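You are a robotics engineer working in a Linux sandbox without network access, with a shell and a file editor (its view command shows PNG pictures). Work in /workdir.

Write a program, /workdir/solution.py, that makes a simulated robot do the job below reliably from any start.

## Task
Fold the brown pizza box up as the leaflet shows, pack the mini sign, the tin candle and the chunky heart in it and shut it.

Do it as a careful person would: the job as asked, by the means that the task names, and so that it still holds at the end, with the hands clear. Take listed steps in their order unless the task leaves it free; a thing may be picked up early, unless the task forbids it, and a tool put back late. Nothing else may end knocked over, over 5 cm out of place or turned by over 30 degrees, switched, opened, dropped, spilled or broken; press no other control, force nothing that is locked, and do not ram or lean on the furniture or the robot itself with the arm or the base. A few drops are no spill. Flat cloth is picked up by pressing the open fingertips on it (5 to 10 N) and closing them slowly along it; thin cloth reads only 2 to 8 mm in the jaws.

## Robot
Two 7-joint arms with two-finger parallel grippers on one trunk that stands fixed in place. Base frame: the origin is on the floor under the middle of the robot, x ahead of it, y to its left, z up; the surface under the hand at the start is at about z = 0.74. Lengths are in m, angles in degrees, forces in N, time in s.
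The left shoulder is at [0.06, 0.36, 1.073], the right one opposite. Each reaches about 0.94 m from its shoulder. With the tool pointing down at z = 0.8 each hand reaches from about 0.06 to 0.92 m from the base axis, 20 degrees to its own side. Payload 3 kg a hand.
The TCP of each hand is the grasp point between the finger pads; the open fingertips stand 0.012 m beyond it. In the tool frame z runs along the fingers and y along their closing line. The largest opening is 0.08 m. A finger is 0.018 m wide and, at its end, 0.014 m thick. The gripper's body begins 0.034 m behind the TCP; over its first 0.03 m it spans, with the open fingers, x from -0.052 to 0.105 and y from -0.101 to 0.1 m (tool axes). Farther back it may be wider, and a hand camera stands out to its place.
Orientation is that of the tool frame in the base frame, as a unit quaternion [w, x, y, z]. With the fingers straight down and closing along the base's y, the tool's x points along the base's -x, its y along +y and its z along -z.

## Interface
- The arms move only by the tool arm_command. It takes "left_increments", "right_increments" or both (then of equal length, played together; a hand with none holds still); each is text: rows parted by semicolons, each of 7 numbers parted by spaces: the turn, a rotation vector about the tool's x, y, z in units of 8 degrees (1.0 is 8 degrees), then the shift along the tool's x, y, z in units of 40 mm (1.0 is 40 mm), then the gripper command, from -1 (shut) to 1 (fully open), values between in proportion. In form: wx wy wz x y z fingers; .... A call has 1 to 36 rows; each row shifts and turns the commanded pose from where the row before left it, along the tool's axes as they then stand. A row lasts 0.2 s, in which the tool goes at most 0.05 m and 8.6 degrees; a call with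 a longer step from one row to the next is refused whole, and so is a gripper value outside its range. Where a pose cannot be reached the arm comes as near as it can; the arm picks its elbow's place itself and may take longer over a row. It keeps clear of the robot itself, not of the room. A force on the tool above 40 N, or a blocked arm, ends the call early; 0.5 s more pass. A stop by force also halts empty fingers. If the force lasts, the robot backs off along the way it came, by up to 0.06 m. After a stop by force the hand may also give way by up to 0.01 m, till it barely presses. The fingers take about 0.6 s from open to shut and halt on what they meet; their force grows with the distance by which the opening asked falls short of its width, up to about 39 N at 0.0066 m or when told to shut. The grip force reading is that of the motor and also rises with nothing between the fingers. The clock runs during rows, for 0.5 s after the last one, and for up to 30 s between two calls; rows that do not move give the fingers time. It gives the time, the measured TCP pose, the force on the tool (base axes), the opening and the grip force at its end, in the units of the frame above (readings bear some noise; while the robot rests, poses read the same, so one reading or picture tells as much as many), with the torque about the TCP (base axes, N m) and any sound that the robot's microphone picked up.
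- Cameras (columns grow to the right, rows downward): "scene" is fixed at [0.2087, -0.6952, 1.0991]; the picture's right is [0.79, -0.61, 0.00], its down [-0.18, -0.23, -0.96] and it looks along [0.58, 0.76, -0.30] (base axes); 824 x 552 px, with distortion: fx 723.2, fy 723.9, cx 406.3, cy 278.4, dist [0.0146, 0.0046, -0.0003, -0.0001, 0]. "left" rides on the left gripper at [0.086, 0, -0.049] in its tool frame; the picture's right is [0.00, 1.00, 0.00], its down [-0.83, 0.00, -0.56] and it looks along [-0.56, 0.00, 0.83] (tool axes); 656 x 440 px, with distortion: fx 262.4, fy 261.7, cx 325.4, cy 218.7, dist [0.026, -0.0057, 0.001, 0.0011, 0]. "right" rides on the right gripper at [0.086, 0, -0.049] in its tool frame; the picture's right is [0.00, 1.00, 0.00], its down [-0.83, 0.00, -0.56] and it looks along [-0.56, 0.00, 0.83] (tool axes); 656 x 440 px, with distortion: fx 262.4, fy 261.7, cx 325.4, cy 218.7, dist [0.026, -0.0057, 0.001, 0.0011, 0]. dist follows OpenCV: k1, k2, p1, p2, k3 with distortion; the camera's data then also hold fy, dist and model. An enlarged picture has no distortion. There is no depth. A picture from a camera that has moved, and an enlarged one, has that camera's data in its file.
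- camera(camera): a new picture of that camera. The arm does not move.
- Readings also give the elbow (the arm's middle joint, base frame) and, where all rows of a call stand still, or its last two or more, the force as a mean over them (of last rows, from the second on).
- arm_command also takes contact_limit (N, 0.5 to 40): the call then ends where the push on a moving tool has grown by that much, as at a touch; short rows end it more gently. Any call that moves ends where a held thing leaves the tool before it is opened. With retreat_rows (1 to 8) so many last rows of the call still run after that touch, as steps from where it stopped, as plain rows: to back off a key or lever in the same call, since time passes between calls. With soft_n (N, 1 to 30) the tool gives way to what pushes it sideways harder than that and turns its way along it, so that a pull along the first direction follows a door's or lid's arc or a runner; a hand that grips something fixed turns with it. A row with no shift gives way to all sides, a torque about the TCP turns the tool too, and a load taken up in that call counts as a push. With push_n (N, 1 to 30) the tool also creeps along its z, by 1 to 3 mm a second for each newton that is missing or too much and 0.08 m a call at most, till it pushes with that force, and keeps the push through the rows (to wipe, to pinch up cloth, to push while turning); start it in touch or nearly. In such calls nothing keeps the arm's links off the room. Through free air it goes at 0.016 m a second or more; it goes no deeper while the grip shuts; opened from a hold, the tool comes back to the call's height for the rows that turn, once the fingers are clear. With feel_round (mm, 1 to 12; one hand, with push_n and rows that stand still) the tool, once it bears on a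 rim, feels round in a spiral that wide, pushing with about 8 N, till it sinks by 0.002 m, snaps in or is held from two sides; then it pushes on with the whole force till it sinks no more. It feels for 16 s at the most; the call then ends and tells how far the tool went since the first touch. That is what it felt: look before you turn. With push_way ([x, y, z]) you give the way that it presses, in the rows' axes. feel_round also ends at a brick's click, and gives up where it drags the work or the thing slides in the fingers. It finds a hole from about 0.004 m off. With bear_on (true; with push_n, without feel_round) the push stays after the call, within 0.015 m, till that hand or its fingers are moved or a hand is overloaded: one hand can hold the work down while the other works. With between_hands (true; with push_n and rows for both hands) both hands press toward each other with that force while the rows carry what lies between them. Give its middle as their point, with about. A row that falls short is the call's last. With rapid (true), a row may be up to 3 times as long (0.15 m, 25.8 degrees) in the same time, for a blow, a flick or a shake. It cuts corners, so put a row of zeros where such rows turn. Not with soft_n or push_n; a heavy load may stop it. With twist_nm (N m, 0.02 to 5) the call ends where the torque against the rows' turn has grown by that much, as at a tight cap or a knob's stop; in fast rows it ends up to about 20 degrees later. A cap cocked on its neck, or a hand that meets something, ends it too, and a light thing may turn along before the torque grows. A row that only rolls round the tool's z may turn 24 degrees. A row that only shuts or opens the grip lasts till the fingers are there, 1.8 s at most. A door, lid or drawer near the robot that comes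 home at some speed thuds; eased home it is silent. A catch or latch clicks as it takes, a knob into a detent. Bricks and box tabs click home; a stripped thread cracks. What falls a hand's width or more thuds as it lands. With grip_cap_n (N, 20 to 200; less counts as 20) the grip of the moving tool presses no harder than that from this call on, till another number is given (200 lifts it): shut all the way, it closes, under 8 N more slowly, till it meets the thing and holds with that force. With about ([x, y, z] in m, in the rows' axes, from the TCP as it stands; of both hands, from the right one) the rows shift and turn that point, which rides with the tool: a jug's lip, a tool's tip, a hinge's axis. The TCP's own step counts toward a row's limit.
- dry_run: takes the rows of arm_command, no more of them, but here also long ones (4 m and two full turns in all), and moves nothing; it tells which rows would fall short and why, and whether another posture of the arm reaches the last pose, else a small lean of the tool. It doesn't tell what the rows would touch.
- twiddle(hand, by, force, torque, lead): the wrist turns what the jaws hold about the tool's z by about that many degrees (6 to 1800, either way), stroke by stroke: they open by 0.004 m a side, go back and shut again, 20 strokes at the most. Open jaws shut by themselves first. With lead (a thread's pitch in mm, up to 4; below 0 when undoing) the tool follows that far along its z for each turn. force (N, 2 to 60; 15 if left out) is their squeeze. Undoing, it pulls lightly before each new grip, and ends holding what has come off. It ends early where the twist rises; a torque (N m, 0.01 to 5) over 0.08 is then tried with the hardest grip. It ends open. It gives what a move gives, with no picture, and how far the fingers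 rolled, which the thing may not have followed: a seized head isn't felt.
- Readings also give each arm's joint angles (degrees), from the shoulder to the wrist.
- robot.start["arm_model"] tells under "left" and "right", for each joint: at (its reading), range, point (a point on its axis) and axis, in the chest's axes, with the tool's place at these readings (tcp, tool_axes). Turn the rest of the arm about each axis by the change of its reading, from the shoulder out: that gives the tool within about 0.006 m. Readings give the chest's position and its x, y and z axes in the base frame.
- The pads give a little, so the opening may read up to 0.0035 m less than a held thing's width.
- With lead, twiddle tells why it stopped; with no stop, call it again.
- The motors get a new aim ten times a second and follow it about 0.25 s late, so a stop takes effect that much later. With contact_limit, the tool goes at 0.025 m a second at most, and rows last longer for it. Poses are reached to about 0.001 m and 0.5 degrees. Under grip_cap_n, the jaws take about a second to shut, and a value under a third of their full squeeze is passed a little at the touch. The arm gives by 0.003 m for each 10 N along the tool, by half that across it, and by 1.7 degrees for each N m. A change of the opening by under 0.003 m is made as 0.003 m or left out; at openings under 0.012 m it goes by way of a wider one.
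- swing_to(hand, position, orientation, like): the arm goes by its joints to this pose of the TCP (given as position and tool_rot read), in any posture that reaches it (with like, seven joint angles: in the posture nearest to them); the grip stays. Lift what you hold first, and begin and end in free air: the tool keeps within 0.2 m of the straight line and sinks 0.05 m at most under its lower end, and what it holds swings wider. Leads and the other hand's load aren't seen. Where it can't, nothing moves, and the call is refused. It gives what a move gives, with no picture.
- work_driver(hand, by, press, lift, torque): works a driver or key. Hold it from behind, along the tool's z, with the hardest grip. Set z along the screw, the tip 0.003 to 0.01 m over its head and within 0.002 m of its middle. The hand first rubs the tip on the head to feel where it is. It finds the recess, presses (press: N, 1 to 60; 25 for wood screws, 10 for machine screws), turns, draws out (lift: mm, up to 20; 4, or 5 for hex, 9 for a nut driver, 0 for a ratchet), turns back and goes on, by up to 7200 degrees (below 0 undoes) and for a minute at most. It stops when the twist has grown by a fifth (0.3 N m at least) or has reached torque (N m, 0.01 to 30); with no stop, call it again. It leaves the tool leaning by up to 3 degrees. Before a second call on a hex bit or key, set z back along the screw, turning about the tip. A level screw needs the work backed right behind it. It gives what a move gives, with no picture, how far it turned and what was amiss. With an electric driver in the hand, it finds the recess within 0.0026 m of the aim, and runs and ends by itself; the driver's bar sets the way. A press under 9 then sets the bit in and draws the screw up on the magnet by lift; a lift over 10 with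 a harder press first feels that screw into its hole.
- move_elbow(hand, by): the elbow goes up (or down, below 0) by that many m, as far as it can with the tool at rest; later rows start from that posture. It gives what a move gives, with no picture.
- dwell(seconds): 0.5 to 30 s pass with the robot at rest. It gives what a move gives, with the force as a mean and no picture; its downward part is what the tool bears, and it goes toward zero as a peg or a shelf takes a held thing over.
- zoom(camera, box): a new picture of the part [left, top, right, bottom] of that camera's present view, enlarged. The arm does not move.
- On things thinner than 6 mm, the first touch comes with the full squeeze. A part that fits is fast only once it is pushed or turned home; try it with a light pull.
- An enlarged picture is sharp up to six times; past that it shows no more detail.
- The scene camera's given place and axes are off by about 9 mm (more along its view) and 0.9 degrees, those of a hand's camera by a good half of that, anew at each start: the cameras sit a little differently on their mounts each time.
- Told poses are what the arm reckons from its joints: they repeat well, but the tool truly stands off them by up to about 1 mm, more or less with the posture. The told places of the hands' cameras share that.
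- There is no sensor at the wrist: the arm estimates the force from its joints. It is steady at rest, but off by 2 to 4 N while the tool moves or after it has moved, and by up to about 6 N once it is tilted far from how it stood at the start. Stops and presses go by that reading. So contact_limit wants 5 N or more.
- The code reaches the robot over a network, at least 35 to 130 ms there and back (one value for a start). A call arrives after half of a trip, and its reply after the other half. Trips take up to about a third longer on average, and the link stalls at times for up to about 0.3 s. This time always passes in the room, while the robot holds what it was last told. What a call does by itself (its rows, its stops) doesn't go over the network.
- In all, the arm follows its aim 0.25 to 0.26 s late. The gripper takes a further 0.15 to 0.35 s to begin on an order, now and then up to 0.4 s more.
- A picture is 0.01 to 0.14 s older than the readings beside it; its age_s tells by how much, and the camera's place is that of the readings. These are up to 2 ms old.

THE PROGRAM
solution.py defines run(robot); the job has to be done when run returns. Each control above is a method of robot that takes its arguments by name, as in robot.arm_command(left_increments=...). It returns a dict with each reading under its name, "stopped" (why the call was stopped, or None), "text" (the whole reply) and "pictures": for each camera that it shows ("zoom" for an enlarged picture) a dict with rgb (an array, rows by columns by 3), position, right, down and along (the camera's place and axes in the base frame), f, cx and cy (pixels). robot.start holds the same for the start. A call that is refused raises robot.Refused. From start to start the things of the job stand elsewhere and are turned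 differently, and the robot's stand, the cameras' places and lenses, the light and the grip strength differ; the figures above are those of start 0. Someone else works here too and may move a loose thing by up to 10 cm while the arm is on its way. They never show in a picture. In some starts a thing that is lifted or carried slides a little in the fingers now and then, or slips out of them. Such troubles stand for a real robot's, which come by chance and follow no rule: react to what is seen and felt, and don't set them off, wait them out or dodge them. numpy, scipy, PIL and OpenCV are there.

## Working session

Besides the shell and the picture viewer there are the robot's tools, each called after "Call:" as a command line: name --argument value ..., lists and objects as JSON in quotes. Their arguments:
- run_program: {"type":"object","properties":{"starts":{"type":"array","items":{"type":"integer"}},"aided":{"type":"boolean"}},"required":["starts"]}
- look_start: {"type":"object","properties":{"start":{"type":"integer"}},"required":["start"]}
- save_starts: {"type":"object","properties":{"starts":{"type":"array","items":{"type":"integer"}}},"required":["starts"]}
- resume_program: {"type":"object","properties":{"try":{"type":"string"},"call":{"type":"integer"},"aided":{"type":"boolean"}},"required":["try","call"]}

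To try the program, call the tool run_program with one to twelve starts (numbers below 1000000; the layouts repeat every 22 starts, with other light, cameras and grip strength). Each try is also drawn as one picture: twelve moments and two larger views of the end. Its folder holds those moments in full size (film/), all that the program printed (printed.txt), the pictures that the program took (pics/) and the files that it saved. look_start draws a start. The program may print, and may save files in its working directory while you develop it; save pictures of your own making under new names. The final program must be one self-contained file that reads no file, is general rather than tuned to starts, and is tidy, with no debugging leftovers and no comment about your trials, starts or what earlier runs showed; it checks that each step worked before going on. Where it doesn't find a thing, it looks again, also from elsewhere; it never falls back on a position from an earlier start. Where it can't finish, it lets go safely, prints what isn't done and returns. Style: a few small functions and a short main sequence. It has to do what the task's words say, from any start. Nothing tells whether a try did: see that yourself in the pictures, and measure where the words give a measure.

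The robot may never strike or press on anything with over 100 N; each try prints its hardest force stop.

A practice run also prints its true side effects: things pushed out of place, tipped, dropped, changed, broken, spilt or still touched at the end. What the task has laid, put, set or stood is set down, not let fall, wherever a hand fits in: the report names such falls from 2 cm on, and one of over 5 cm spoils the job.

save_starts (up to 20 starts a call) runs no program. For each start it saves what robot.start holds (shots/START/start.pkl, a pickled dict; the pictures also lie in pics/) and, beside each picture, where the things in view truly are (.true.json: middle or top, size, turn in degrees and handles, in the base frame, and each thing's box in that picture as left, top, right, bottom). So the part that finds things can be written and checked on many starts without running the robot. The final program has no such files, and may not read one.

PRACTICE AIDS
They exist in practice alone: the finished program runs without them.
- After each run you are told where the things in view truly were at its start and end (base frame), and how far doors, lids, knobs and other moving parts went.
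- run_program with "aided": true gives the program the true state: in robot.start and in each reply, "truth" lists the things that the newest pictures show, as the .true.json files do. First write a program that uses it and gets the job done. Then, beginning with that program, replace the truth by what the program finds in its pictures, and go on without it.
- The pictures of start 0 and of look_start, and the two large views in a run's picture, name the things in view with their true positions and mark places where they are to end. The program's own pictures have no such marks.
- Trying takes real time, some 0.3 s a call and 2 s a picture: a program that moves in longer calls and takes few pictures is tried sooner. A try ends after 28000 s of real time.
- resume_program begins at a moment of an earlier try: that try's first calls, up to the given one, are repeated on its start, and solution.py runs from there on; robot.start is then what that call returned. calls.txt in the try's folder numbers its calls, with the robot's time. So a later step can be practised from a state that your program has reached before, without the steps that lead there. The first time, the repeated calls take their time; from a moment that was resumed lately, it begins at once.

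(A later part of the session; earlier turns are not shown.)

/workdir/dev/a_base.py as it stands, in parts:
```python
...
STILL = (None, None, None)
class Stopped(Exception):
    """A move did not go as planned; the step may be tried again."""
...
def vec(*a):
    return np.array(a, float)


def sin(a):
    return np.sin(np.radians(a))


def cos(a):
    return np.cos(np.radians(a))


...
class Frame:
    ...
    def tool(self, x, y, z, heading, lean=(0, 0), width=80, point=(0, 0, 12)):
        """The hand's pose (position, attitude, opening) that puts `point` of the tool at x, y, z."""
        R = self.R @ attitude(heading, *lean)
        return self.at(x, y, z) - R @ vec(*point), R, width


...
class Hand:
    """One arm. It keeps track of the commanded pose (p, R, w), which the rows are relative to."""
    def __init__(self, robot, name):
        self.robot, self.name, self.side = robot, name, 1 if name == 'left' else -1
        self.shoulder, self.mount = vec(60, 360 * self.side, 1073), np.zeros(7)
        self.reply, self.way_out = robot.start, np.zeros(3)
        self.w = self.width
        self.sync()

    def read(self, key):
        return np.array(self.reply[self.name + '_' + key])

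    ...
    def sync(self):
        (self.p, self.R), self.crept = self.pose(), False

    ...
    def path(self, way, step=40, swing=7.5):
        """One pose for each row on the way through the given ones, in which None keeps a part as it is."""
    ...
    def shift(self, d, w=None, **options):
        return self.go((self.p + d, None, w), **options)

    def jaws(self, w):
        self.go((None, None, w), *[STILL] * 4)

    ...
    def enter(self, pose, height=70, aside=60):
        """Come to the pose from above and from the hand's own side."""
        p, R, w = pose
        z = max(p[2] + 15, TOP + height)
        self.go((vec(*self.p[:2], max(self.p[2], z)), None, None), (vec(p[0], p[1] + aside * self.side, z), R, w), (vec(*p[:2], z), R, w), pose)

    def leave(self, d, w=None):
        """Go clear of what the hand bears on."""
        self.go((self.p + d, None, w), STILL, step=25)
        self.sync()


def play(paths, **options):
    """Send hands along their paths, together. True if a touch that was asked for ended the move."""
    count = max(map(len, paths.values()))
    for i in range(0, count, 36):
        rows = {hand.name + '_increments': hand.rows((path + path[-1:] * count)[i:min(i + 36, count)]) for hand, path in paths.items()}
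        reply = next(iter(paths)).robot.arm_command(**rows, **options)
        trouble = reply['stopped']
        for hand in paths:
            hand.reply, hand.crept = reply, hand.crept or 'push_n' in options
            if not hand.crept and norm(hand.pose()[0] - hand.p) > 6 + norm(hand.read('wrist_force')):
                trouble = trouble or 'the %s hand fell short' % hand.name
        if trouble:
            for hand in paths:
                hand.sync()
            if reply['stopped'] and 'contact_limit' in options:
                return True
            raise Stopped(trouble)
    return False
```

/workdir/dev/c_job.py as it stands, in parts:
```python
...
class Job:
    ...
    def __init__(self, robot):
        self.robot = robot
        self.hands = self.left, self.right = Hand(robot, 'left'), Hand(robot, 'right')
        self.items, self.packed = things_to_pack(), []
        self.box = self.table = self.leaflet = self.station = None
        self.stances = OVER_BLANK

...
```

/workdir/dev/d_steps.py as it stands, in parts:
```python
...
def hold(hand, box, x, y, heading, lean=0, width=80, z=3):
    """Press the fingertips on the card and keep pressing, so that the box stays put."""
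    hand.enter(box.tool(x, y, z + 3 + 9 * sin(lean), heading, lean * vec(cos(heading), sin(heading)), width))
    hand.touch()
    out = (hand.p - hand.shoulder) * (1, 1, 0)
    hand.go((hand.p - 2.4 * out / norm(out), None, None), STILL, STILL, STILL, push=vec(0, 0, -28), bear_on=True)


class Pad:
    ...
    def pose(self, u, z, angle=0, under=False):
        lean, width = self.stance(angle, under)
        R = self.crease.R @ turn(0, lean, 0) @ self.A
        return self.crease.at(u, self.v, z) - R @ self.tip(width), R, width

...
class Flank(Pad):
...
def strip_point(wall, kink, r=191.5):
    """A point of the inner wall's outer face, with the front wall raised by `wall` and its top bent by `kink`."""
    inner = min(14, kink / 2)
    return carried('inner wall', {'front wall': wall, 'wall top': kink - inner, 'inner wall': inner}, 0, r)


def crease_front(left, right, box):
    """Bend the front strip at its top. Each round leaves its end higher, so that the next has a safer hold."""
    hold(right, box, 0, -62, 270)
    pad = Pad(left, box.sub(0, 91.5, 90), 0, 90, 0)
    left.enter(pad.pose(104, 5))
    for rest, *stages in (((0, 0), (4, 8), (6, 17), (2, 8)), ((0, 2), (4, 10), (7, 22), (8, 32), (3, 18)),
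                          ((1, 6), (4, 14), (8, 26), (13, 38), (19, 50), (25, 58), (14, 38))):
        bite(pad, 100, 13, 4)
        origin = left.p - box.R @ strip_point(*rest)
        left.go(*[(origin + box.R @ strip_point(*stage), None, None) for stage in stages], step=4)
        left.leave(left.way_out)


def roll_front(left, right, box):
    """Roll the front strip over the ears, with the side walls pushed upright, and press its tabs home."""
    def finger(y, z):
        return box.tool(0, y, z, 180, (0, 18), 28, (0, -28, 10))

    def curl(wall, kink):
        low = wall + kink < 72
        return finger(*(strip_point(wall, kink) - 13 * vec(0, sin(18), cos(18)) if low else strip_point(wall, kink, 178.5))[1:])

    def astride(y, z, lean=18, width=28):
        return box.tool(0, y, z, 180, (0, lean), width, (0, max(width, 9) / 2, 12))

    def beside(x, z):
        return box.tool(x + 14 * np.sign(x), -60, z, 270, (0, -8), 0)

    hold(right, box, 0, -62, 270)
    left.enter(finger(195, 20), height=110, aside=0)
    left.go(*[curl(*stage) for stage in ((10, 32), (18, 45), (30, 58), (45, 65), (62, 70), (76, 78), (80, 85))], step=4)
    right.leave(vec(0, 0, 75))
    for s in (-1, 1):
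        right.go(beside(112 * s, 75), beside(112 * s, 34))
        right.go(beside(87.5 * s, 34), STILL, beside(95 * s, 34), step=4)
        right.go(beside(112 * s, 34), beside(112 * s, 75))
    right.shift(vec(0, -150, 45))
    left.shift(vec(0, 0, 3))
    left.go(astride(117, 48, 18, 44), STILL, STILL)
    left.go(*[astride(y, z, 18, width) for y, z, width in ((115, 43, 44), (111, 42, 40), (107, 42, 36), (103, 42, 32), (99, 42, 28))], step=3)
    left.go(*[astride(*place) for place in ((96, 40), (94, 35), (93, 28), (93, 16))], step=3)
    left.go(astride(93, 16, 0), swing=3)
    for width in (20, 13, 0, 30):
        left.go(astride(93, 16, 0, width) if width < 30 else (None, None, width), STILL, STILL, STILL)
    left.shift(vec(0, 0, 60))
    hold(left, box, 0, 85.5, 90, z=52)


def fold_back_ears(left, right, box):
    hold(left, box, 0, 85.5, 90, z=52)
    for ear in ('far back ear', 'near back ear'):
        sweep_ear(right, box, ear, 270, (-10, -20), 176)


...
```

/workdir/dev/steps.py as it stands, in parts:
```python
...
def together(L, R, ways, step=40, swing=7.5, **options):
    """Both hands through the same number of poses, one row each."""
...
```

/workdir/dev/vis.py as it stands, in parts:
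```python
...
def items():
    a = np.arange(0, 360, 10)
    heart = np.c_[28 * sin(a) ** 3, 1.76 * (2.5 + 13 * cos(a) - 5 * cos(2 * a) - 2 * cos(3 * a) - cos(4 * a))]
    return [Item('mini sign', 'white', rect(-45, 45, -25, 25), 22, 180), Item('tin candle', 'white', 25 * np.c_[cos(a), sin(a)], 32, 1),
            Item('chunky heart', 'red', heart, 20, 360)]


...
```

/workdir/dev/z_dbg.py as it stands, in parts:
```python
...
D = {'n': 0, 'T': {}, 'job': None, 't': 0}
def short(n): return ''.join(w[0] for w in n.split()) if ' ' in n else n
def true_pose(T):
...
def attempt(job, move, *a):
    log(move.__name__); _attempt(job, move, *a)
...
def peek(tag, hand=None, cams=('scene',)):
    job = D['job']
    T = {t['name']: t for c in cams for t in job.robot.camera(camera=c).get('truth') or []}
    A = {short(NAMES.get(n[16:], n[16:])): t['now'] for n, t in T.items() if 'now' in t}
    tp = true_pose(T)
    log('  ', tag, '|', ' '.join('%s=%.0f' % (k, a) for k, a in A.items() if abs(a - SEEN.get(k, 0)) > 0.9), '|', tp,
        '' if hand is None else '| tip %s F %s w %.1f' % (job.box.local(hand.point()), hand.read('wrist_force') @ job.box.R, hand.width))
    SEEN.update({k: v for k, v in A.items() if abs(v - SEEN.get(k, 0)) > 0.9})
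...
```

Call:
resume_program --try "091_start6" --call 177 --aided true

```text
start 6: the program ran to its end; ended at 377 s after 41 calls; force stops 1, the hardest at 40 N; side effects: none; picture: runs/093_start6/film.png
truly, at the start (base frame, m): brown pizza box middle [0.574, 0.095, 0.741], turned -177.0 degrees; mini sign middle [0.618, -0.327, 0.751], turned -92.0 degrees; brown pizza box inside top [0.574, 0.094, 0.743], turned -177.0 degrees; tin candle middle [0.844, -0.317, 0.756], turned -105.0 degrees; chunky heart middle [0.659, 0.348, 0.75], turned 83.0 degrees; brown pizza box front wall middle [0.567, 0.211, 0.741], turned to -0.0 degrees (shut 90.0, open 0.0); brown pizza box wall top middle [0.566, 0.238, 0.741], turned to -0.0 degrees (shut 90.0, open 0.0); brown pizza box inner wall middle [0.564, 0.265, 0.741], turned to 0.0 degrees (shut 90.0, open 0.0); brown pizza box left front ear middle [0.678, 0.219, 0.741], turned to -0.0 degrees (shut 90.0, open 0.0); brown pizza box left side middle [0.684, 0.102, 0.741], turned to 0.0 degrees (shut 90.0, open 0.0); brown pizza box right front ear middle [0.457, 0.206, 0.741], turned to -0.0 degrees (shut 90.0, open 0.0); brown pizza box right lid wing middle [0.486, -0.139, 0.741], turned to 0.0 degrees (shut 90.0, open 0.0); brown pizza box right side middle [0.463, 0.089, 0.741], turned to -0.0 degrees (shut 90.0, open 0.0); brown pizza box lid flap middle [0.593, -0.236, 0.741], turned to 0.0 degrees (shut 90.0, open 0.0); brown pizza box lid middle [0.587, -0.131, 0.741], turned to 0.0 degrees (shut 90.0, open 0.0); brown pizza box back wall middle [0.58, -0.02, 0.741], turned to -0.0 degrees (shut 90.0, open 0.0)
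truly, at the end (base frame, m): brown pizza box middle [0.551, 0.084, 0.741], turned -177.0 degrees; mini sign middle [0.666, -0.346, 0.751], turned -93.0 degrees; brown pizza box inside top [0.551, 0.082, 0.743], turned -177.0 degrees; tin candle middle [0.844, -0.317, 0.756], turned -105.0 degrees; chunky heart middle [0.665, 0.364, 0.75], turned 84.0 degrees; brown pizza box inner wall middle [0.544, 0.202, 0.803], turned to 15.2 degrees (shut 90.0, open 0.0); brown pizza box wall top middle [0.543, 0.21, 0.777], turned to 52.8 degrees (shut 90.0, open 0.0); brown pizza box front wall middle [0.544, 0.193, 0.758], turned to 42.5 degrees (shut 90.0, open 0.0); brown pizza box right front ear middle [0.48, 0.177, 0.772], turned to 72.9 degrees (shut 90.0, open 0.0); brown pizza box left front ear middle [0.612, 0.185, 0.772], turned to 71.3 degrees (shut 90.0, open 0.0); brown pizza box left back ear middle [0.653, -0.026, 0.764], turned to -6.7 degrees (shut 90.0, open 0.0); brown pizza box left lid wing middle [0.664, -0.14, 0.742], turned to 0.2 degrees (shut 90.0, open 0.0); brown pizza box right side middle [0.458, 0.079, 0.765], turned to 75.3 degrees (shut 90.0, open 0.0); brown pizza box left side middle [0.644, 0.089, 0.765], turned to 74.0 degrees (shut 90.0, open 0.0); brown pizza box lid middle [0.563, -0.142, 0.741], turned to 0.0 degrees (shut 90.0, open 0.0); brown pizza box back wall middle [0.557, -0.032, 0.741], turned to -0.0 degrees (shut 90.0, open 0.0)
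truly, parts that move: brown pizza box front wall turns from 90 (shut) to 0 (open) degrees: -0 at the start, -0 to 77.3 on the way, 42.5 at the end; brown pizza box wall top turns from 90 (shut) to 0 (open) degrees: -0 at the start, -0 to 93.7 on the way, 52.8 at the end; brown pizza box inner wall turns from 90 (shut) to 0 (open) degrees: 0 at the start, 0 to 27.3 on the way, 15.2 at the end; brown pizza box left front ear turns from 90 (shut) to 0 (open) degrees: -0 at the start, -0 to 108.6 on the way, 71.3 at the end; brown pizza box left side turns from 90 (shut) to 0 (open) degrees: 0 at the start, 0 to 90.4 on the way, 74 at the end; brown pizza box right front ear turns from 90 (shut) to 0 (open) degrees: -0 at the start, -0 to 107.2 on the way, 72.9 at the end; brown pizza box right lid wing turns from 90 (shut) to 0 (open) degrees: 0 at the start, 0 to 0.2 on the way, 0.2 at the end; brown pizza box right side turns from 90 (shut) to 0 (open) degrees: -0 at the start, -0 to 90.4 on the way, 75.3 at the end
177/0s roll_front
183/336s    l | iw=4 wt=26 nbe=-11 ns=72 fw=2 fbe=-7 fs=71 ffe=71 nfe=73 | [549.4 108.4   3.5] | tip [ -1.1 221.1   9.5] F [-4.   0.8  8.2] w 28.3
186/346s    l | wt=74 iw=13 fw=75 nfe=106 ffe=107 ns=74 fs=73 | [549.4 108.4   3.5] | tip [ 0.2 89.5 56.2] F [-0.   1.1 11.2] w 29.0
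196/361s    l | wt=79 iw=11 fw=0 nfe=87 ffe=87 ns=84 fs=84 | [549.4 108.4   3.5] | tip [ 0.3 90.5 54.7] F [1.  2.6 3. ] w 28.4
198/363s    l | wt=78 iw=10 ffe=85 nfe=85 fs=82 ns=82 | [549.2 102.6   3.7] | tip [-0.  96.9 54.8] F [1.2 0.3 1.5] w 44.5
200/364s    L | iw=13 ffe=89 nfe=89 | [549.2 102.6   3.7] | tip [-0.1 93.9 52.7] F [-0.7  1.7  8.2] w 44.8
202/365s    L | wt=81 iw=14 ffe=90 fs=84 ns=84 | [549.4 102.6   3.5] | tip [-0.2 92.  51.3] F [-0.7  1.6  8.8] w 40.3
204/367s    L | wt=84 fs=85 ns=85 | [549.4 102.6   3.5] | tip [-0.1 90.4 50.6] F [-0.9  0.5  6.3] w 36.5
206/368s    L | wt=88 ffe=90 nfe=91 fs=87 ns=87 | [549.4 102.6   3.5] | tip [ 0.1 88.  49.4] F [-1.7  0.9  8.2] w 31.9
208/369s    L | wt=90 iw=13 ffe=91 nfe=92 fs=88 | [549.4 101.8   3.5] | tip [-0.2 86.9 48.8] F [1.1 1.5 6.8] w 29.0
210/371s    L | wt=92 ffe=94 nfe=94 fs=89 ns=89 | [549.4 101.8   3.5] | tip [-0.  83.9 46.8] F [0.8 1.7 6.9] w 28.6
212/372s    L | wt=94 | [549.4 101.6   3.5] | tip [ 0.1 83.1 45.6] F [-2.4  3.3 15.4] w 28.4
214/373s    L | wt=91 iw=18 fs=90 ns=90 | [550.  101.6   3.7] | tip [ 0.4 82.4 45. ] F [-7.4  7.  31. ] w 28.4
215/374s   STOP stopped in row 4 (left hand): the force on the tool passed its limit at 40 N (the readings are from after the stop); the commanded pose is now the mea 
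217/376s    l | iw=15 wt=53 nfe=73 ffe=71 ns=75 fs=74 | [550.6  83.8   3.4] | tip [  0.4  79.9 116. ] F [ 0.   0.3 -0.7] w 27.9
```

```bash
cd /workdir && python3 - <<'E'
p='dev/d_steps.py'; s=open(p).read()
old=s[s.index("    right.shift(vec(0, -150, 45))"):s.index("    left.go(astride(93, 16, 0), swing=3)")]
s=s.replace(old,'''    hold(right, box, 0, -62, 270)
    left.shift(vec(0, 0, 3))
    left.go(astride(117, 48, 18, 44), STILL, STILL)
    left.go(*[astride(y, z, 18, width) for y, z, width in ((115, 43, 44), (111, 42, 40), (107, 42, 36), (103, 42, 32), (99, 42, 28))], step=3)
    left.go(*[astride(*place) for place in ((93.5, 41), (93, 35), (93, 28), (93, 16))], step=3)
    right.leave(vec(0, 0, 75))
    right.shift(vec(0, -150, 45))
''')
open(p,'w').write(s)
p='dev/z_dbg.py'; s=open(p).read()
s=s.replace("def short(n): return ","def short(n): return 'FW' if n == 'front wall' else ")
open(p,'w').write(s)
E
sh dev/build res 091_start6 177 <<'E'
def go(job):
    go = Hand.go
    def g(self, *a, **k):
        if k.get('step') == 3 and self.name == 'left':
            for x in a: go(self, x, **k); peek('L', self)
            return
        r = go(self, *a, **k)
        if self.name == 'left': peek('l', job.left)
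        return r
    Hand.go = g
    attempt(job, roll_front)
E
```

```text
(no output)
```

Call:
resume_program --try "091_start6" --call 177 --aided true

```text
start 6: the program ran to its end; ended at 382 s after 41 calls; force stops 1, the hardest at 44 N; side effects: none; picture: runs/094_start6/film.png
truly, at the start (base frame, m): brown pizza box middle [0.574, 0.095, 0.741], turned -177.0 degrees; mini sign middle [0.618, -0.327, 0.751], turned -92.0 degrees; brown pizza box inside top [0.574, 0.094, 0.743], turned -177.0 degrees; tin candle middle [0.844, -0.317, 0.756], turned -105.0 degrees; chunky heart middle [0.659, 0.348, 0.75], turned 83.0 degrees; brown pizza box front wall middle [0.567, 0.211, 0.741], turned to -0.0 degrees (shut 90.0, open 0.0); brown pizza box wall top middle [0.566, 0.238, 0.741], turned to -0.0 degrees (shut 90.0, open 0.0); brown pizza box inner wall middle [0.564, 0.265, 0.741], turned to 0.0 degrees (shut 90.0, open 0.0); brown pizza box left front ear middle [0.678, 0.219, 0.741], turned to -0.0 degrees (shut 90.0, open 0.0); brown pizza box left side middle [0.684, 0.102, 0.741], turned to 0.0 degrees (shut 90.0, open 0.0); brown pizza box right front ear middle [0.457, 0.206, 0.741], turned to -0.0 degrees (shut 90.0, open 0.0); brown pizza box right lid wing middle [0.486, -0.139, 0.741], turned to 0.0 degrees (shut 90.0, open 0.0); brown pizza box right side middle [0.463, 0.089, 0.741], turned to -0.0 degrees (shut 90.0, open 0.0); brown pizza box lid flap middle [0.593, -0.236, 0.741], turned to 0.0 degrees (shut 90.0, open 0.0); brown pizza box lid middle [0.587, -0.131, 0.741], turned to 0.0 degrees (shut 90.0, open 0.0); brown pizza box back wall middle [0.58, -0.02, 0.741], turned to -0.0 degrees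 (shut 90.0, open 0.0)
truly, at the end (base frame, m): brown pizza box middle [0.551, 0.106, 0.741], turned -176.0 degrees; mini sign middle [0.666, -0.346, 0.751], turned -93.0 degrees; brown pizza box inside top [0.551, 0.104, 0.743], turned -176.0 degrees; tin candle middle [0.844, -0.317, 0.756], turned -105.0 degrees; chunky heart middle [0.665, 0.364, 0.75], turned 84.0 degrees; brown pizza box inner wall middle [0.544, 0.228, 0.806], turned to 4.1 degrees (shut 90.0, open 0.0); brown pizza box wall top middle [0.544, 0.231, 0.779], turned to 46.1 degrees (shut 90.0, open 0.0); brown pizza box front wall middle [0.545, 0.214, 0.759], turned to 45.5 degrees (shut 90.0, open 0.0); brown pizza box right front ear middle [0.48, 0.199, 0.772], turned to 73.1 degrees (shut 90.0, open 0.0); brown pizza box left front ear middle [0.612, 0.207, 0.772], turned to 72.0 degrees (shut 90.0, open 0.0); brown pizza box back wall middle [0.558, -0.01, 0.742], turned to 0.0 degrees (shut 90.0, open 0.0); brown pizza box right side middle [0.459, 0.1, 0.765], turned to 75.3 degrees (shut 90.0, open 0.0); brown pizza box left side middle [0.644, 0.112, 0.765], turned to 73.9 degrees (shut 90.0, open 0.0); brown pizza box right back ear middle [0.461, -0.014, 0.763], turned to -10.7 degrees (shut 90.0, open 0.0); brown pizza box left back ear middle [0.654, -0.003, 0.764], turned to -6.7 degrees (shut 90.0, open 0.0); brown pizza box lid middle [0.565, -0.12, 0.742], turned to -0.0 degrees (shut 90.0, open 0.0)
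truly, parts that move: brown pizza box front wall turns from 90 (shut) to 0 (open) degrees: -0 at the start, -0 to 83.7 on the way, 45.5 at the end; brown pizza box wall top turns from 90 (shut) to 0 (open) degrees: -0 at the start, -0 to 80.1 on the way, 46.1 at the end; brown pizza box inner wall turns from 90 (shut) to 0 (open) degrees: 0 at the start, 0 to 13.6 on the way, 4.1 at the end; brown pizza box left front ear turns from 90 (shut) to 0 (open) degrees: -0 at the start, -0 to 108.9 on the way, 72 at the end; brown pizza box left side turns from 90 (shut) to 0 (open) degrees: 0 at the start, 0 to 84.5 on the way, 73.9 at the end; brown pizza box right front ear turns from 90 (shut) to 0 (open) degrees: -0 at the start, -0 to 107.4 on the way, 73.1 at the end; brown pizza box right lid wing turns from 90 (shut) to 0 (open) degrees: 0 at the start, 0 to 0.2 on the way, 0.2 at the end; brown pizza box right side turns from 90 (shut) to 0 (open) degrees: -0 at the start, -0 to 84.5 on the way, 75.3 at the end
177/0s roll_front
183/336s    l | iw=4 wt=26 FW=2 nbe=-11 ns=72 fbe=-7 fs=71 ffe=71 nfe=73 | [549.4 108.4   3.5] | tip [ -0.9 220.6  10.1] F [-0.1  0.1 -0.9] w 28.4
186/346s    l | wt=73 iw=13 FW=75 nfe=106 ffe=107 ns=74 fs=74 | [549.4 108.4   3.5] | tip [ 0.3 89.7 56. ] F [-0.4  1.  12. ] w 29.0
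198/366s    l | wt=76 iw=10 FW=74 nfe=87 ffe=87 ns=83 fs=83 | [549.6 108.4   3.5] | tip [ 0.4 91.  57.3] F [ 2.4  1.1 -1. ] w 28.3
200/368s    l | wt=72 iw=9 nfe=88 ffe=89 ns=80 fs=80 | [549.6 108.4   3.5] | tip [-0.  97.  58.2] F [ 0.2 -0.7  0.6] w 44.3
202/369s    L | iw=13 FW=75 nfe=90 ffe=90 | [549.6 108.4   3.5] | tip [ 0.3 95.4 55.1] F [0.9 0.5 5.7] w 44.5
204/370s    L | wt=76 FW=74 ns=82 fs=82 | [549.6 108.4   3.5] | tip [ 0.3 93.1 54.2] F [0.3 0.1 6.1] w 39.8
206/372s    L | wt=78 nfe=92 ffe=92 | [549.6 108.4   3.5] | tip [ 0.3 90.9 53.3] F [0.1 0.1 6.9] w 36.2
208/373s    L | wt=80 ns=84 fs=84 | [549.6 108.4   3.5] | tip [ 0.6 89.5 53. ] F [-0.3  2.7  8.4] w 32.2
210/375s    L | iw=11 FW=77 nfe=95 ffe=95 | [549.8 108.4   3.7] | tip [ 0.3 87.7 53.3] F [0.3 3.9 8.3] w 28.8
212/376s    L | wt=76 iw=10 FW=83 nfe=99 ffe=99 | [549.8 108.4   3.7] | tip [ 0.5 83.3 53.8] F [-2.5  5.4 13.8] w 28.6
214/377s    L | FW=84 nfe=100 ffe=100 | [549.8 108.4   3.7] | tip [ 0.8 82.4 53.7] F [-8.   5.8 28.9] w 28.4
215/379s   STOP stopped in row 3 (left hand): the force on the tool passed its limit at 44 N (the readings are from after the stop); the commanded pose is now the mea 
217/380s    l | iw=4 wt=46 ns=75 FW=46 fs=74 nfe=73 ffe=72 | [551.4 106.    3.4] | tip [  1.5  82.8 116.6] F [ 1.2 -0.5 -1.3] w 28.3
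```

```bash
cd /workdir && python3 - <<'E'
p='dev/a_base.py'; s=open(p).read()
old=s[s.index("def play(paths"):]
s=s.replace(old,'''def play(paths, **options):
    """Send hands along their paths, together. True if a touch that was asked for ended the move."""
    count, first = max(map(len, paths.values())), next(iter(paths))
    for i in range(0, count, 36):
        rows = {hand.name + '_increments': hand.rows((path + path[-1:] * count)[i:min(i + 36, count)]) for hand, path in paths.items()}
        first.reply = first.other.reply = reply = first.robot.arm_command(**rows, **options)
        trouble = reply['stopped']
        for hand in paths:
            hand.crept = hand.crept or 'push_n' in options
            if not hand.crept and norm(hand.pose()[0] - hand.p) > 6 + norm(hand.read('wrist_force')):
                trouble = trouble or 'the %s hand fell short' % hand.name
        if trouble:
            for hand in (first, first.other):
                if hand in paths or not hand.crept:
                    hand.sync()
            if reply['stopped'] and 'contact_limit' in options:
                return True
            raise Stopped(trouble)
    return False
''')
s=s.replace("self.reply, self.way_out = robot.start, np.zeros(3)","self.reply, self.way_out, self.other = robot.start, np.zeros(3), None")
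open(p,'w').write(s)
p='dev/c_job.py'; s=open(p).read()
s=s.replace("""        self.items, self.packed = things""","""        self.left.other, self.right.other = self.right, self.left
        self.items, self.packed = things""")
open(p,'w').write(s)
p='dev/d_steps.py'; s=open(p).read()
s=s.replace("    left.shift(vec(0, 0, 3))\n    left.go(astride(117","    left.go(astride(117")
open(p,'w').write(s)
E
sh dev/build res 091_start6 177 <<'E'
def go(job):
    go = Hand.go
    def g(self, *a, **k):
        if k.get('step') == 3 and self.name == 'left':
            for x in a: go(self, x, **k); peek('L', self)
            return
        r = go(self, *a, **k)
        if self.name == 'left': peek('l', job.left)
        return r
    Hand.go = g
    attempt(job, roll_front)
E
```

```text
(no output)
```

Call:
resume_program --try "091_start6" --call 177 --aided true

```text
start 6: the program ran to its end; ended at 382 s after 41 calls; force stops 1, the hardest at 46 N; side effects: none; picture: runs/095_start6/film.png
truly, at the start (base frame, m): brown pizza box middle [0.574, 0.095, 0.741], turned -177.0 degrees; mini sign middle [0.618, -0.327, 0.751], turned -92.0 degrees; brown pizza box inside top [0.574, 0.094, 0.743], turned -177.0 degrees; tin candle middle [0.844, -0.317, 0.756], turned -105.0 degrees; chunky heart middle [0.659, 0.348, 0.75], turned 83.0 degrees; brown pizza box front wall middle [0.567, 0.211, 0.741], turned to -0.0 degrees (shut 90.0, open 0.0); brown pizza box wall top middle [0.566, 0.238, 0.741], turned to -0.0 degrees (shut 90.0, open 0.0); brown pizza box inner wall middle [0.564, 0.265, 0.741], turned to 0.0 degrees (shut 90.0, open 0.0); brown pizza box left front ear middle [0.678, 0.219, 0.741], turned to -0.0 degrees (shut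 90.0, open 0.0); brown pizza box left side middle [0.684, 0.102, 0.741], turned to 0.0 degrees (shut 90.0, open 0.0); brown pizza box right front ear middle [0.457, 0.206, 0.741], turned to -0.0 degrees (shut 90.0, open 0.0); brown pizza box right lid wing middle [0.486, -0.139, 0.741], turned to 0.0 degrees (shut 90.0, open 0.0); brown pizza box right side middle [0.463, 0.089, 0.741], turned to -0.0 degrees (shut 90.0, open 0.0); brown pizza box lid flap middle [0.593, -0.236, 0.741], turned to 0.0 degrees (shut 90.0, open 0.0); brown pizza box lid middle [0.587, -0.131, 0.741], turned to 0.0 degrees (shut 90.0, open 0.0); brown pizza box back wall middle [0.58, -0.02, 0.741], turned to -0.0 degrees (shut 90.0, open 0.0)
truly, at the end (base frame, m): brown pizza box middle [0.551, 0.105, 0.741], turned -177.0 degrees; mini sign middle [0.666, -0.346, 0.751], turned -93.0 degrees; brown pizza box inside top [0.551, 0.104, 0.743], turned -177.0 degrees; tin candle middle [0.844, -0.317, 0.756], turned -105.0 degrees; chunky heart middle [0.665, 0.364, 0.75], turned 84.0 degrees; brown pizza box inner wall middle [0.545, 0.221, 0.808], turned to 5.2 degrees (shut 90.0, open 0.0); brown pizza box wall top middle [0.544, 0.227, 0.782], turned to 48.7 degrees (shut 90.0, open 0.0); brown pizza box front wall middle [0.545, 0.212, 0.76], turned to 50.0 degrees (shut 90.0, open 0.0); brown pizza box right front ear middle [0.481, 0.197, 0.772], turned to 75.3 degrees (shut 90.0, open 0.0); brown pizza box left front ear middle [0.612, 0.205, 0.772], turned to 74.3 degrees (shut 90.0, open 0.0); brown pizza box back wall middle [0.558, -0.01, 0.741], turned to -0.0 degrees (shut 90.0, open 0.0); brown pizza box right side middle [0.459, 0.1, 0.765], turned to 75.2 degrees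 (shut 90.0, open 0.0); brown pizza box left side middle [0.644, 0.11, 0.765], turned to 73.8 degrees (shut 90.0, open 0.0); brown pizza box right back ear middle [0.46, -0.015, 0.763], turned to -10.7 degrees (shut 90.0, open 0.0); brown pizza box left back ear middle [0.654, -0.004, 0.764], turned to -6.7 degrees (shut 90.0, open 0.0); brown pizza box lid middle [0.564, -0.121, 0.741], turned to -0.0 degrees (shut 90.0, open 0.0)
truly, parts that move: brown pizza box front wall turns from 90 (shut) to 0 (open) degrees: -0 at the start, -0 to 91.3 on the way, 50 at the end; brown pizza box wall top turns from 90 (shut) to 0 (open) degrees: -0 at the start, -0 to 86.3 on the way, 48.7 at the end; brown pizza box inner wall turns from 90 (shut) to 0 (open) degrees: 0 at the start, 0 to 16.7 on the way, 5.2 at the end; brown pizza box left front ear turns from 90 (shut) to 0 (open) degrees: -0 at the start, -0 to 110.2 on the way, 74.3 at the end; brown pizza box left side turns from 90 (shut) to 0 (open) degrees: 0 at the start, 0 to 91.6 on the way, 73.8 at the end; brown pizza box right front ear turns from 90 (shut) to 0 (open) degrees: -0 at the start, -0 to 110.1 on the way, 75.3 at the end; brown pizza box right lid wing turns from 90 (shut) to 0 (open) degrees: 0 at the start, 0 to 0.2 on the way, 0.2 at the end; brown pizza box right side turns from 90 (shut) to 0 (open) degrees: -0 at the start, -0 to 91.6 on the way, 75.2 at the end
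177/0s roll_front
183/335s    l | iw=4 wt=26 nbe=-11 FW=2 ns=72 fbe=-7 fs=71 ffe=71 nfe=73 | [549.4 108.4   3.5] | tip [ -0.7 221.2  10.8] F [-0.3  0.  -0.2] w 28.4
186/345s    l | wt=72 iw=13 FW=76 nfe=106 ffe=107 ns=74 fs=73 | [549.6 108.4   3.5] | tip [ 0.3 89.5 56.1] F [0.7 0.8 8.7] w 29.0
198/366s    l | wt=74 iw=10 nfe=90 ffe=90 ns=82 fs=82 | [549.6 108.4   3.5] | tip [-0.1 95.6 54.8] F [ 2.7 -0.1  1. ] w 44.5
200/367s    L | iw=13 FW=78 nfe=93 ffe=93 | [549.8 108.4   3.7] | tip [-0.  93.1 52.3] F [-0.4 -0.4  7.9] w 44.8
202/369s    L | wt=79 iw=14 FW=77 ns=84 fs=84 | [549.8 108.4   3.7] | tip [ 0.1 90.8 50.8] F [1.6 0.7 8.7] w 40.3
204/370s    L | wt=80 iw=15 nfe=94 ffe=94 ns=85 fs=85 | [549.8 108.4   3.7] | tip [ 0.3 88.5 49.8] F [1.  0.6 9. ] w 36.7
206/371s    L | wt=82 nfe=93 ffe=93 | [549.8 108.4   3.7] | tip [ 0.1 87.4 50. ] F [1.4 1.4 8.8] w 32.2
208/373s    L | FW=80 nfe=97 ffe=97 ns=87 fs=87 | [550.  108.4   3.7] | tip [ 0.4 85.4 48.8] F [0.2 2.1 8.9] w 29.5
210/374s    L | iw=13 FW=86 nfe=104 ffe=104 ns=88 fs=88 | [550.  108.4   3.7] | tip [ 0.4 81.1 47.4] F [1.5 3.3 8.4] w 29.5
212/375s    L | wt=83 FW=89 nfe=108 ffe=108 ns=89 fs=89 | [550.  108.4   3.7] | tip [ 0.3 78.6 45.4] F [-1.5 -0.6 17.3] w 30.2
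214/377s    L | wt=84 iw=17 FW=91 nfe=110 ffe=110 ns=92 fs=92 | [550.  108.6   3.7] | tip [ 0.5 77.3 42.5] F [-2.7 -2.4 24.9] w 30.4
215/378s   STOP stopped in row 4 (left hand): the force on the tool passed its limit at 46 N (the readings are from after the stop); the commanded pose is now the mea 
217/380s    l | iw=5 wt=49 ns=75 FW=50 fs=74 nfe=75 ffe=74 | [551.2 105.2   3.2] | tip [  1.8  77.4 115.8] F [ 0.3 -0.2 -2.1] w 28.3
```

```bash
cd /workdir && python3 - <<'E'
p='dev/d_steps.py'; s=open(p).read()
a=s.index('def roll_front'); b=s.index('def fold_back_ears')
s=s[:a]+'''def roll_front(left, right, box):
    """Roll the front strip over the ears with one finger, the other behind the front wall, and press its tabs home."""
    def finger(y, z, width=28):
        return box.tool(0, y, z, 180, (0, 18), width, (0, -width / 2 - 14, 10))

    def curl(wall, kink):
        point = strip_point(wall, kink) - 13 * vec(0, sin(18), cos(18)) if wall + kink < 72 else strip_point(wall, kink, 178.5)
        return finger(*point[1:], 28 if wall < 50 else 40)

    def astride(y, z, width=28, lean=18):
        return box.tool(0, y, z, 180, (0, lean), width, (0, max(width, 9) / 2, 12))

    hold(right, box, 0, -62, 270)
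    left.enter(finger(195, 20), height=110, aside=0)
    left.go(*[curl(*stage) for stage in ((10, 32), (18, 45), (30, 58), (45, 65), (62, 70), (76, 78))], step=4)
    left.go(astride(110, 43, 40), astride(94, 42.5, 40), step=3)
    right.leave(vec(0, 0, 75))
    free_ears(right, box)
    left.go(*[astride(*place) for place in ((94, 42, 36), (93.5, 41.5, 32), (93.5, 41), (93, 35), (93, 28), (93, 16))], step=3)
    left.go(astride(93, 16, lean=0), swing=3)
    for width in (20, 13, 0):
        left.go(astride(93, 16, width, 0), STILL, STILL, STILL)
    left.jaws(30)
    left.shift(vec(0, 0, 60))
    hold(left, box, 0, 85.5, 90, z=52)


def free_ears(right, box):
    """Push the side walls upright, which lets the front ears spring back against the front wall."""
    def beside(x, z):
        return box.tool(x + 14 * np.sign(x), -60, z, 270, (0, -8), 0)

    for s in (-1, 1):
        right.go(beside(112 * s, 75), beside(112 * s, 34))
        right.go(beside(87 * s, 34), STILL, beside(95 * s, 34), step=4)
        right.go(beside(112 * s, 34), beside(112 * s, 75))
    right.shift(vec(0, -150, 45))


'''+s[b:]
open(p,'w').write(s)
E
sh dev/build res 091_start6 177 <<'E'
def go(job):
    go = Hand.go
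    def g(self, *a, **k):
        if k.get('step') == 3 and self.name == 'left':
            for x in a: go(self, x, **k); peek('L', self)
            return
        r = go(self, *a, **k)
        if self.name == 'left' or k.get('step') == 4: peek(self.name[0], job.left)
        return r
    Hand.go = g
    attempt(job, roll_front)
E
```

```text
(no output)
```

Call:
resume_program --try "091_start6" --call 177 --aided true

```text
start 6: the program ran to its end; ended at 394 s after 56 calls; force stops 0; side effects: none; picture: runs/096_start6/film.png
truly, at the start (base frame, m): brown pizza box middle [0.574, 0.095, 0.741], turned -177.0 degrees; mini sign middle [0.618, -0.327, 0.751], turned -92.0 degrees; brown pizza box inside top [0.574, 0.094, 0.743], turned -177.0 degrees; tin candle middle [0.844, -0.317, 0.756], turned -105.0 degrees; chunky heart middle [0.659, 0.348, 0.75], turned 83.0 degrees; brown pizza box front wall middle [0.567, 0.211, 0.741], turned to -0.0 degrees (shut 90.0, open 0.0); brown pizza box wall top middle [0.566, 0.238, 0.741], turned to -0.0 degrees (shut 90.0, open 0.0); brown pizza box inner wall middle [0.564, 0.265, 0.741], turned to 0.0 degrees (shut 90.0, open 0.0); brown pizza box left front ear middle [0.678, 0.219, 0.741], turned to -0.0 degrees (shut 90.0, open 0.0); brown pizza box left side middle [0.684, 0.102, 0.741], turned to 0.0 degrees (shut 90.0, open 0.0); brown pizza box right front ear middle [0.457, 0.206, 0.741], turned to -0.0 degrees (shut 90.0, open 0.0); brown pizza box right lid wing middle [0.486, -0.139, 0.741], turned to 0.0 degrees (shut 90.0, open 0.0); brown pizza box right side middle [0.463, 0.089, 0.741], turned to -0.0 degrees (shut 90.0, open 0.0); brown pizza box lid flap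 middle [0.593, -0.236, 0.741], turned to 0.0 degrees (shut 90.0, open 0.0); brown pizza box lid middle [0.587, -0.131, 0.741], turned to 0.0 degrees (shut 90.0, open 0.0); brown pizza box back wall middle [0.58, -0.02, 0.741], turned to -0.0 degrees (shut 90.0, open 0.0)
truly, at the end (base frame, m): brown pizza box middle [0.548, 0.111, 0.742], turned -177.0 degrees; mini sign middle [0.666, -0.346, 0.751], turned -93.0 degrees; brown pizza box inside top [0.548, 0.109, 0.743], turned -177.0 degrees; tin candle middle [0.844, -0.317, 0.756], turned -105.0 degrees; chunky heart middle [0.665, 0.364, 0.75], turned 84.0 degrees; brown pizza box wall top middle [0.544, 0.199, 0.79], turned to 89.6 degrees (shut 90.0, open 0.0); brown pizza box inner wall middle [0.544, 0.195, 0.766], turned to 89.6 degrees (shut 90.0, open 0.0); brown pizza box front wall middle [0.544, 0.202, 0.766], turned to 89.4 degrees (shut 90.0, open 0.0); brown pizza box right front ear middle [0.486, 0.196, 0.766], turned to 89.6 degrees (shut 90.0, open 0.0); brown pizza box left front ear middle [0.601, 0.202, 0.766], turned to 89.6 degrees (shut 90.0, open 0.0); brown pizza box left lid wing middle [0.661, -0.113, 0.742], turned to 0.2 degrees (shut 90.0, open 0.0); brown pizza box left back ear middle [0.644, 0.0, 0.766], turned to -6.7 degrees (shut 90.0, open 0.0); brown pizza box right side middle [0.462, 0.106, 0.766], turned to 89.2 degrees (shut 90.0, open 0.0); brown pizza box left side middle [0.635, 0.115, 0.766], turned to 89.2 degrees (shut 90.0, open 0.0); brown pizza box lid middle [0.56, -0.115, 0.741], turned to 0.1 degrees (shut 90.0, open 0.0); brown pizza box back wall middle [0.554, -0.005, 0.742], turned to -0.1 degrees (shut 90.0, open 0.0)
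truly, parts that move: brown pizza box front wall turns from 90 (shut) to 0 (open) degrees: -0 at the start, -0 to 94.1 on the way, 89.4 at the end; brown pizza box wall top turns from 90 (shut) to 0 (open) degrees: -0 at the start, -0 to 97.2 on the way, 89.6 at the end; brown pizza box inner wall turns from 90 (shut) to 0 (open) degrees: 0 at the start, 0 to 108.3 on the way, 89.6 at the end; brown pizza box left front ear turns from 90 (shut) to 0 (open) degrees: -0 at the start, -0 to 129 on the way, 89.6 at the end; brown pizza box left side turns from 90 (shut) to 0 (open) degrees: 0 at the start, 0 to 90.1 on the way, 89.2 at the end; brown pizza box right front ear turns from 90 (shut) to 0 (open) degrees: -0 at the start, -0 to 128 on the way, 89.6 at the end; brown pizza box right lid wing turns from 90 (shut) to 0 (open) degrees: 0 at the start, 0 to 0.2 on the way, 0.2 at the end; brown pizza box right side turns from 90 (shut) to 0 (open) degrees: -0 at the start, -0 to 90.6 on the way, 89.2 at the end
_front
183/335s    l | iw=4 wt=26 nbe=-11 FW=2 ns=72 fbe=-7 fs=71 ffe=71 nfe=73 | [549.4 108.4   3.5] | tip [ -0.7 221.2  10.8] F [-0.3  0.  -0.2] w 28.4
186/344s    l | wt=72 iw=13 FW=70 nfe=96 ffe=97 | [549.6 108.4   3.5] | tip [  0.1 102.3  57.4] F [2.2 0.9 4.8] w 40.1
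188/346s    L | FW=80 nfe=113 ffe=114 ns=75 fs=75 | [549.6 108.4   3.5] | tip [ 0.3 90.4 53.3] F [ 0.3  1.3 10.1] w 40.7
190/348s    L | wt=69 iw=10 FW=94 nfe=128 ffe=129 ns=82 fs=81 | [549.6 108.6   3.5] | tip [-0.2 76.6 49.7] F [0.9 3.3 3.8] w 40.0
194/353s    r | wt=70 FW=92 ns=84 nfe=112 ffe=124 | [551.4 107.4   4.2] | tip [ 0.6 76.1 50.5] F [0.2 2.5 5.1] w 40.1
198/360s    r | wt=72 iw=12 FW=91 fs=86 nfe=108 ffe=104 | [547.8 106.6   2.4] | tip [-0.6 75.5 49.5] F [-1.3  1.9  3.9] w 40.1
202/364s    L | wt=75 iw=15 FW=88 nfe=104 ffe=100 ns=86 | [547.8 106.4   2.4] | tip [-0.1 76.  48.8] F [-1.2 -0.7  5.5] w 36.5
204/366s    L | wt=80 FW=86 nfe=99 ffe=96 ns=87 fs=87 | [548.  105.6   2.4] | tip [-0.2 78.  48.1] F [-1.1 -0.2  5.6] w 32.2
206/367s    L | wt=84 iw=14 FW=84 nfe=96 ffe=94 ns=88 | [548.  105.4   2.4] | tip [-0.1 79.4 47.1] F [-1.5 -0.2  8.4] w 29.2
208/368s    L | wt=93 iw=16 nfe=92 ffe=89 ns=91 fs=90 | [548.  105.4   2.4] | tip [ 0.1 79.1 41.8] F [-0.9  0.3  8.8] w 28.6
210/370s    L | wt=97 FW=88 iw=32 nfe=90 | [548.  105.6   2.4] | tip [-0.1 79.7 34.4] F [ 1.3 -1.2  6.2] w 28.6
212/371s    L | iw=48 | [548.  107.4   2.4] | tip [-0.2 78.8 20.9] F [ 0.9 -2.5  5.7] w 28.6
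214/374s    l | iw=57 wt=95 | [548.4 108.6   2.9] | tip [-0.4 79.5 16. ] F [1.  0.2 4.2] w 28.6
216/376s    l | iw=64 FW=89 | [548.4 110.4   2.9] | tip [-0.1 83.4 15.6] F [ 1.7 -1.4  1.9] w 22.3
218/377s    l | iw=82 FW=90 wt=82 ffe=90 ns=89 fs=89 | [548.6 112.4   2.9] | tip [ 0.2 87.2 16.5] F [ 0. -3.  2.] w 18.5
220/379s    l | iw=108 wt=72 | [548.6 109.6   2.9] | tip [ 0.2 88.9 16.6] F [-1.1 -2.4  4.1] w 9.0
222/382s    l | iw=104 wt=75 | [548.2 110.4   3.1] | tip [-0.1 88.9 16.6] F [ 1.2 -2.8 -0.8] w 30.1
224/383s    l |  | [548.2 110.4   3.1] | tip [ 0.1 90.  74.5] F [ 0.9 -0.5 -1.1] w 30.1
226/387s    l | wt=77 iw=102 | [548.6 110.4   2.9] | tip [ 0.  85.4 53.7] F [ 1.1  0.  -0.2] w 79.9
227/389s    heard: click, click
228/389s    l | wt=80 iw=99 | [548.6 110.4   2.9] | tip [ 0.1 85.9 52.7] F [ 0.4 -0.   0.8] w 79.9
230/391s    l | wt=89 iw=90 | [548.6 110.4   2.9] | tip [-0.2 85.4 51.5] F [-1.3 -0.2 26. ] w 79.9
232/393s    l |  | [548.4 110.6   2.9] | tip [ -2.9  87.4 103.7] F [ 1.2 -0.5 -1. ] w 79.9
```

```bash
cd /workdir && python3 - <<'E'
p='dev/d_steps.py'; s=open(p).read()
s=s.replace("left.go(astride(110, 43, 40), astride(94, 42.5, 40), step=3)","left.go(*[astride(y, 42.5, width, lean) for y, width, lean in ((110, 40, 18), (105, 36, 20), (100, 32, 22), (95.5, 28, 25))], step=3)")
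s=s.replace("((94, 42, 36), (93.5, 41.5, 32), (93.5, 41), (93, 35), (93, 28), (93, 16))], step=3)","((95.5, 40), (94, 35), (93, 28), (93, 16))], step=3, swing=3)")
s=s.replace("""        return box.tool(x + 14 * np.sign(x), -60, z, 270, (0, -8), 0)
""","""        return box.tool(x + 14 * np.sign(x), -50, z, 270, (0, -12), 0)
""")
s=s.replace("""        right.go(beside(112 * s, 75), beside(112 * s, 34))
        right.go(beside(87 * s, 34), STILL, beside(95 * s, 34), step=4)
        right.go(beside(112 * s, 34), beside(112 * s, 75))""","""        right.go(beside(112 * s, 75), beside(112 * s, 39))
        right.go(beside(86.5 * s, 39), STILL, STILL, beside(95 * s, 39), step=4)
        right.go(beside(112 * s, 39), beside(112 * s, 75))""")
open(p,'w').write(s)
E
sh dev/build res 091_start6 177 <<'E'
def go(job):
    go = Hand.go
    def g(self, *a, **k):
        if k.get('step') == 3 and self.name == 'left':
            for x in a: go(self, x, **k); peek('L', self)
            return
        r = go(self, *a, **k)
        if k.get('step') == 4: peek(self.name[0], job.left)
        return r
    Hand.go = g
    attempt(job, roll_front)
E
```

```text
(no output)
```

Call:
resume_program --try "091_start6" --call 177 --aided true

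```text
start 6: the program ran to its end; ended at 340 s after 7 calls; force stops 1, the hardest at 40 N; side effects: none; picture: runs/097_start6/film.png
truly, at the start (base frame, m): brown pizza box middle [0.574, 0.095, 0.741], turned -177.0 degrees; mini sign middle [0.618, -0.327, 0.751], turned -92.0 degrees; brown pizza box inside top [0.574, 0.094, 0.743], turned -177.0 degrees; tin candle middle [0.844, -0.317, 0.756], turned -105.0 degrees; chunky heart middle [0.659, 0.348, 0.75], turned 83.0 degrees; brown pizza box front wall middle [0.567, 0.211, 0.741], turned to -0.0 degrees (shut 90.0, open 0.0); brown pizza box wall top middle [0.566, 0.238, 0.741], turned to -0.0 degrees (shut 90.0, open 0.0); brown pizza box inner wall middle [0.564, 0.265, 0.741], turned to 0.0 degrees (shut 90.0, open 0.0); brown pizza box left front ear middle [0.678, 0.219, 0.741], turned to -0.0 degrees (shut 90.0, open 0.0); brown pizza box left side middle [0.684, 0.102, 0.741], turned to 0.0 degrees (shut 90.0, open 0.0); brown pizza box right front ear middle [0.457, 0.206, 0.741], turned to -0.0 degrees (shut 90.0, open 0.0); brown pizza box right lid wing middle [0.486, -0.139, 0.741], turned to 0.0 degrees (shut 90.0, open 0.0); brown pizza box right side middle [0.463, 0.089, 0.741], turned to -0.0 degrees (shut 90.0, open 0.0); brown pizza box lid flap middle [0.593, -0.236, 0.741], turned to 0.0 degrees (shut 90.0, open 0.0); brown pizza box lid middle [0.587, -0.131, 0.741], turned to 0.0 degrees (shut 90.0, open 0.0); brown pizza box back wall middle [0.58, -0.02, 0.741], turned to -0.0 degrees (shut 90.0, open 0.0)
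truly, at the end (base frame, m): brown pizza box middle [0.549, 0.108, 0.741], turned -176.0 degrees; mini sign middle [0.666, -0.346, 0.751], turned -93.0 degrees; brown pizza box inside top [0.549, 0.107, 0.743], turned -176.0 degrees; tin candle middle [0.844, -0.317, 0.756], turned -105.0 degrees; chunky heart middle [0.665, 0.364, 0.75], turned 84.0 degrees; brown pizza box inner wall middle [0.539, 0.274, 0.759], turned to 3.8 degrees (shut 90.0, open 0.0); brown pizza box back wall middle [0.557, -0.007, 0.741], turned to -0.0 degrees (shut 90.0, open 0.0); brown pizza box wall top middle [0.54, 0.251, 0.745], turned to 25.7 degrees (shut 90.0, open 0.0); brown pizza box right side middle [0.456, 0.102, 0.765], turned to 72.5 degrees (shut 90.0, open 0.0); brown pizza box right back ear middle [0.458, -0.012, 0.763], turned to -10.7 degrees (shut 90.0, open 0.0); brown pizza box left back ear middle [0.653, 0.0, 0.763], turned to -6.7 degrees (shut 90.0, open 0.0); brown pizza box left side middle [0.643, 0.114, 0.764], turned to 71.4 degrees (shut 90.0, open 0.0); brown pizza box front wall middle [0.542, 0.224, 0.743], turned to 2.4 degrees (shut 90.0, open 0.0); brown pizza box left front ear middle [0.611, 0.21, 0.773], turned to 71.0 degrees (shut 90.0, open 0.0); brown pizza box right front ear middle [0.476, 0.201, 0.773], turned to 72.7 degrees (shut 90.0, open 0.0); brown pizza box lid middle [0.563, -0.118, 0.741], turned to 0.0 degrees (shut 90.0, open 0.0)
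truly, parts that move: brown pizza box front wall turns from 90 (shut) to 0 (open) degrees: -0 at the start, -0 to 2.4 on the way, 2.4 at the end; brown pizza box wall top turns from 90 (shut) to 0 (open) degrees: -0 at the start, -0 to 25.7 on the way, 25.7 at the end; brown pizza box inner wall turns from 90 (shut) to 0 (open) degrees: 0 at the start, 0 to 3.8 on the way, 3.8 at the end; brown pizza box left front ear turns from 90 (shut) to 0 (open) degrees: -0 at the start, -0 to 71.1 on the way, 71 at the end; brown pizza box left side turns from 90 (shut) to 0 (open) degrees: 0 at the start, 0 to 71.4 on the way, 71.4 at the end; brown pizza box right front ear turns from 90 (shut) to 0 (open) degrees: -0 at the start, -0 to 72.7 on the way, 72.7 at the end; brown pizza box right lid wing turns from 90 (shut) to 0 (open) degrees: 0 at the start, 0 to 0.2 on the way, 0.2 at the end; brown pizza box right side turns from 90 (shut) to 0 (open) degrees: -0 at the start, -0 to 72.5 on the way, 72.5 at the end
177/0s roll_front
182/336s   STOP stopped in row 18 (left hand): the force on the tool passed its limit at 40 N (the readings are from after the stop); the commanded pose is now the me
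```

```bash
cd /workdir && python3 - <<'E'
p='dev/d_steps.py'; s=open(p).read()
s=s.replace("def finger(y, z, width=28):","def finger(y, z, width):")
s=s.replace("def curl(wall, kink):","def curl(wall, kink, width):")
s=s.replace("return finger(*point[1:], 28 if wall < 50 else 40)","return finger(*point[1:], width)")
s=s.replace("finger(195, 20)","finger(198, 13, 0)")
s=s.replace("((10, 32), (18, 45), (30, 58), (45, 65), (62, 70), (76, 78))","((6, 26, 0), (18, 45, 0), (30, 58, 14), (45, 65, 27), (62, 70, 40), (76, 78, 40))")
open(p,'w').write(s)
E
sh dev/build res 091_start6 177 <<'E'
def go(job):
    go = Hand.go
    def g(self, *a, **k):
        if k.get('step') == 3 and self.name == 'left':
            for x in a: go(self, x, **k); peek('L', self)
            return
        r = go(self, *a, **k)
        if k.get('step') == 4: peek(self.name[0], job.left)
        return r
    Hand.go = g
    attempt(job, roll_front)
E
```

```text
(no output)
```

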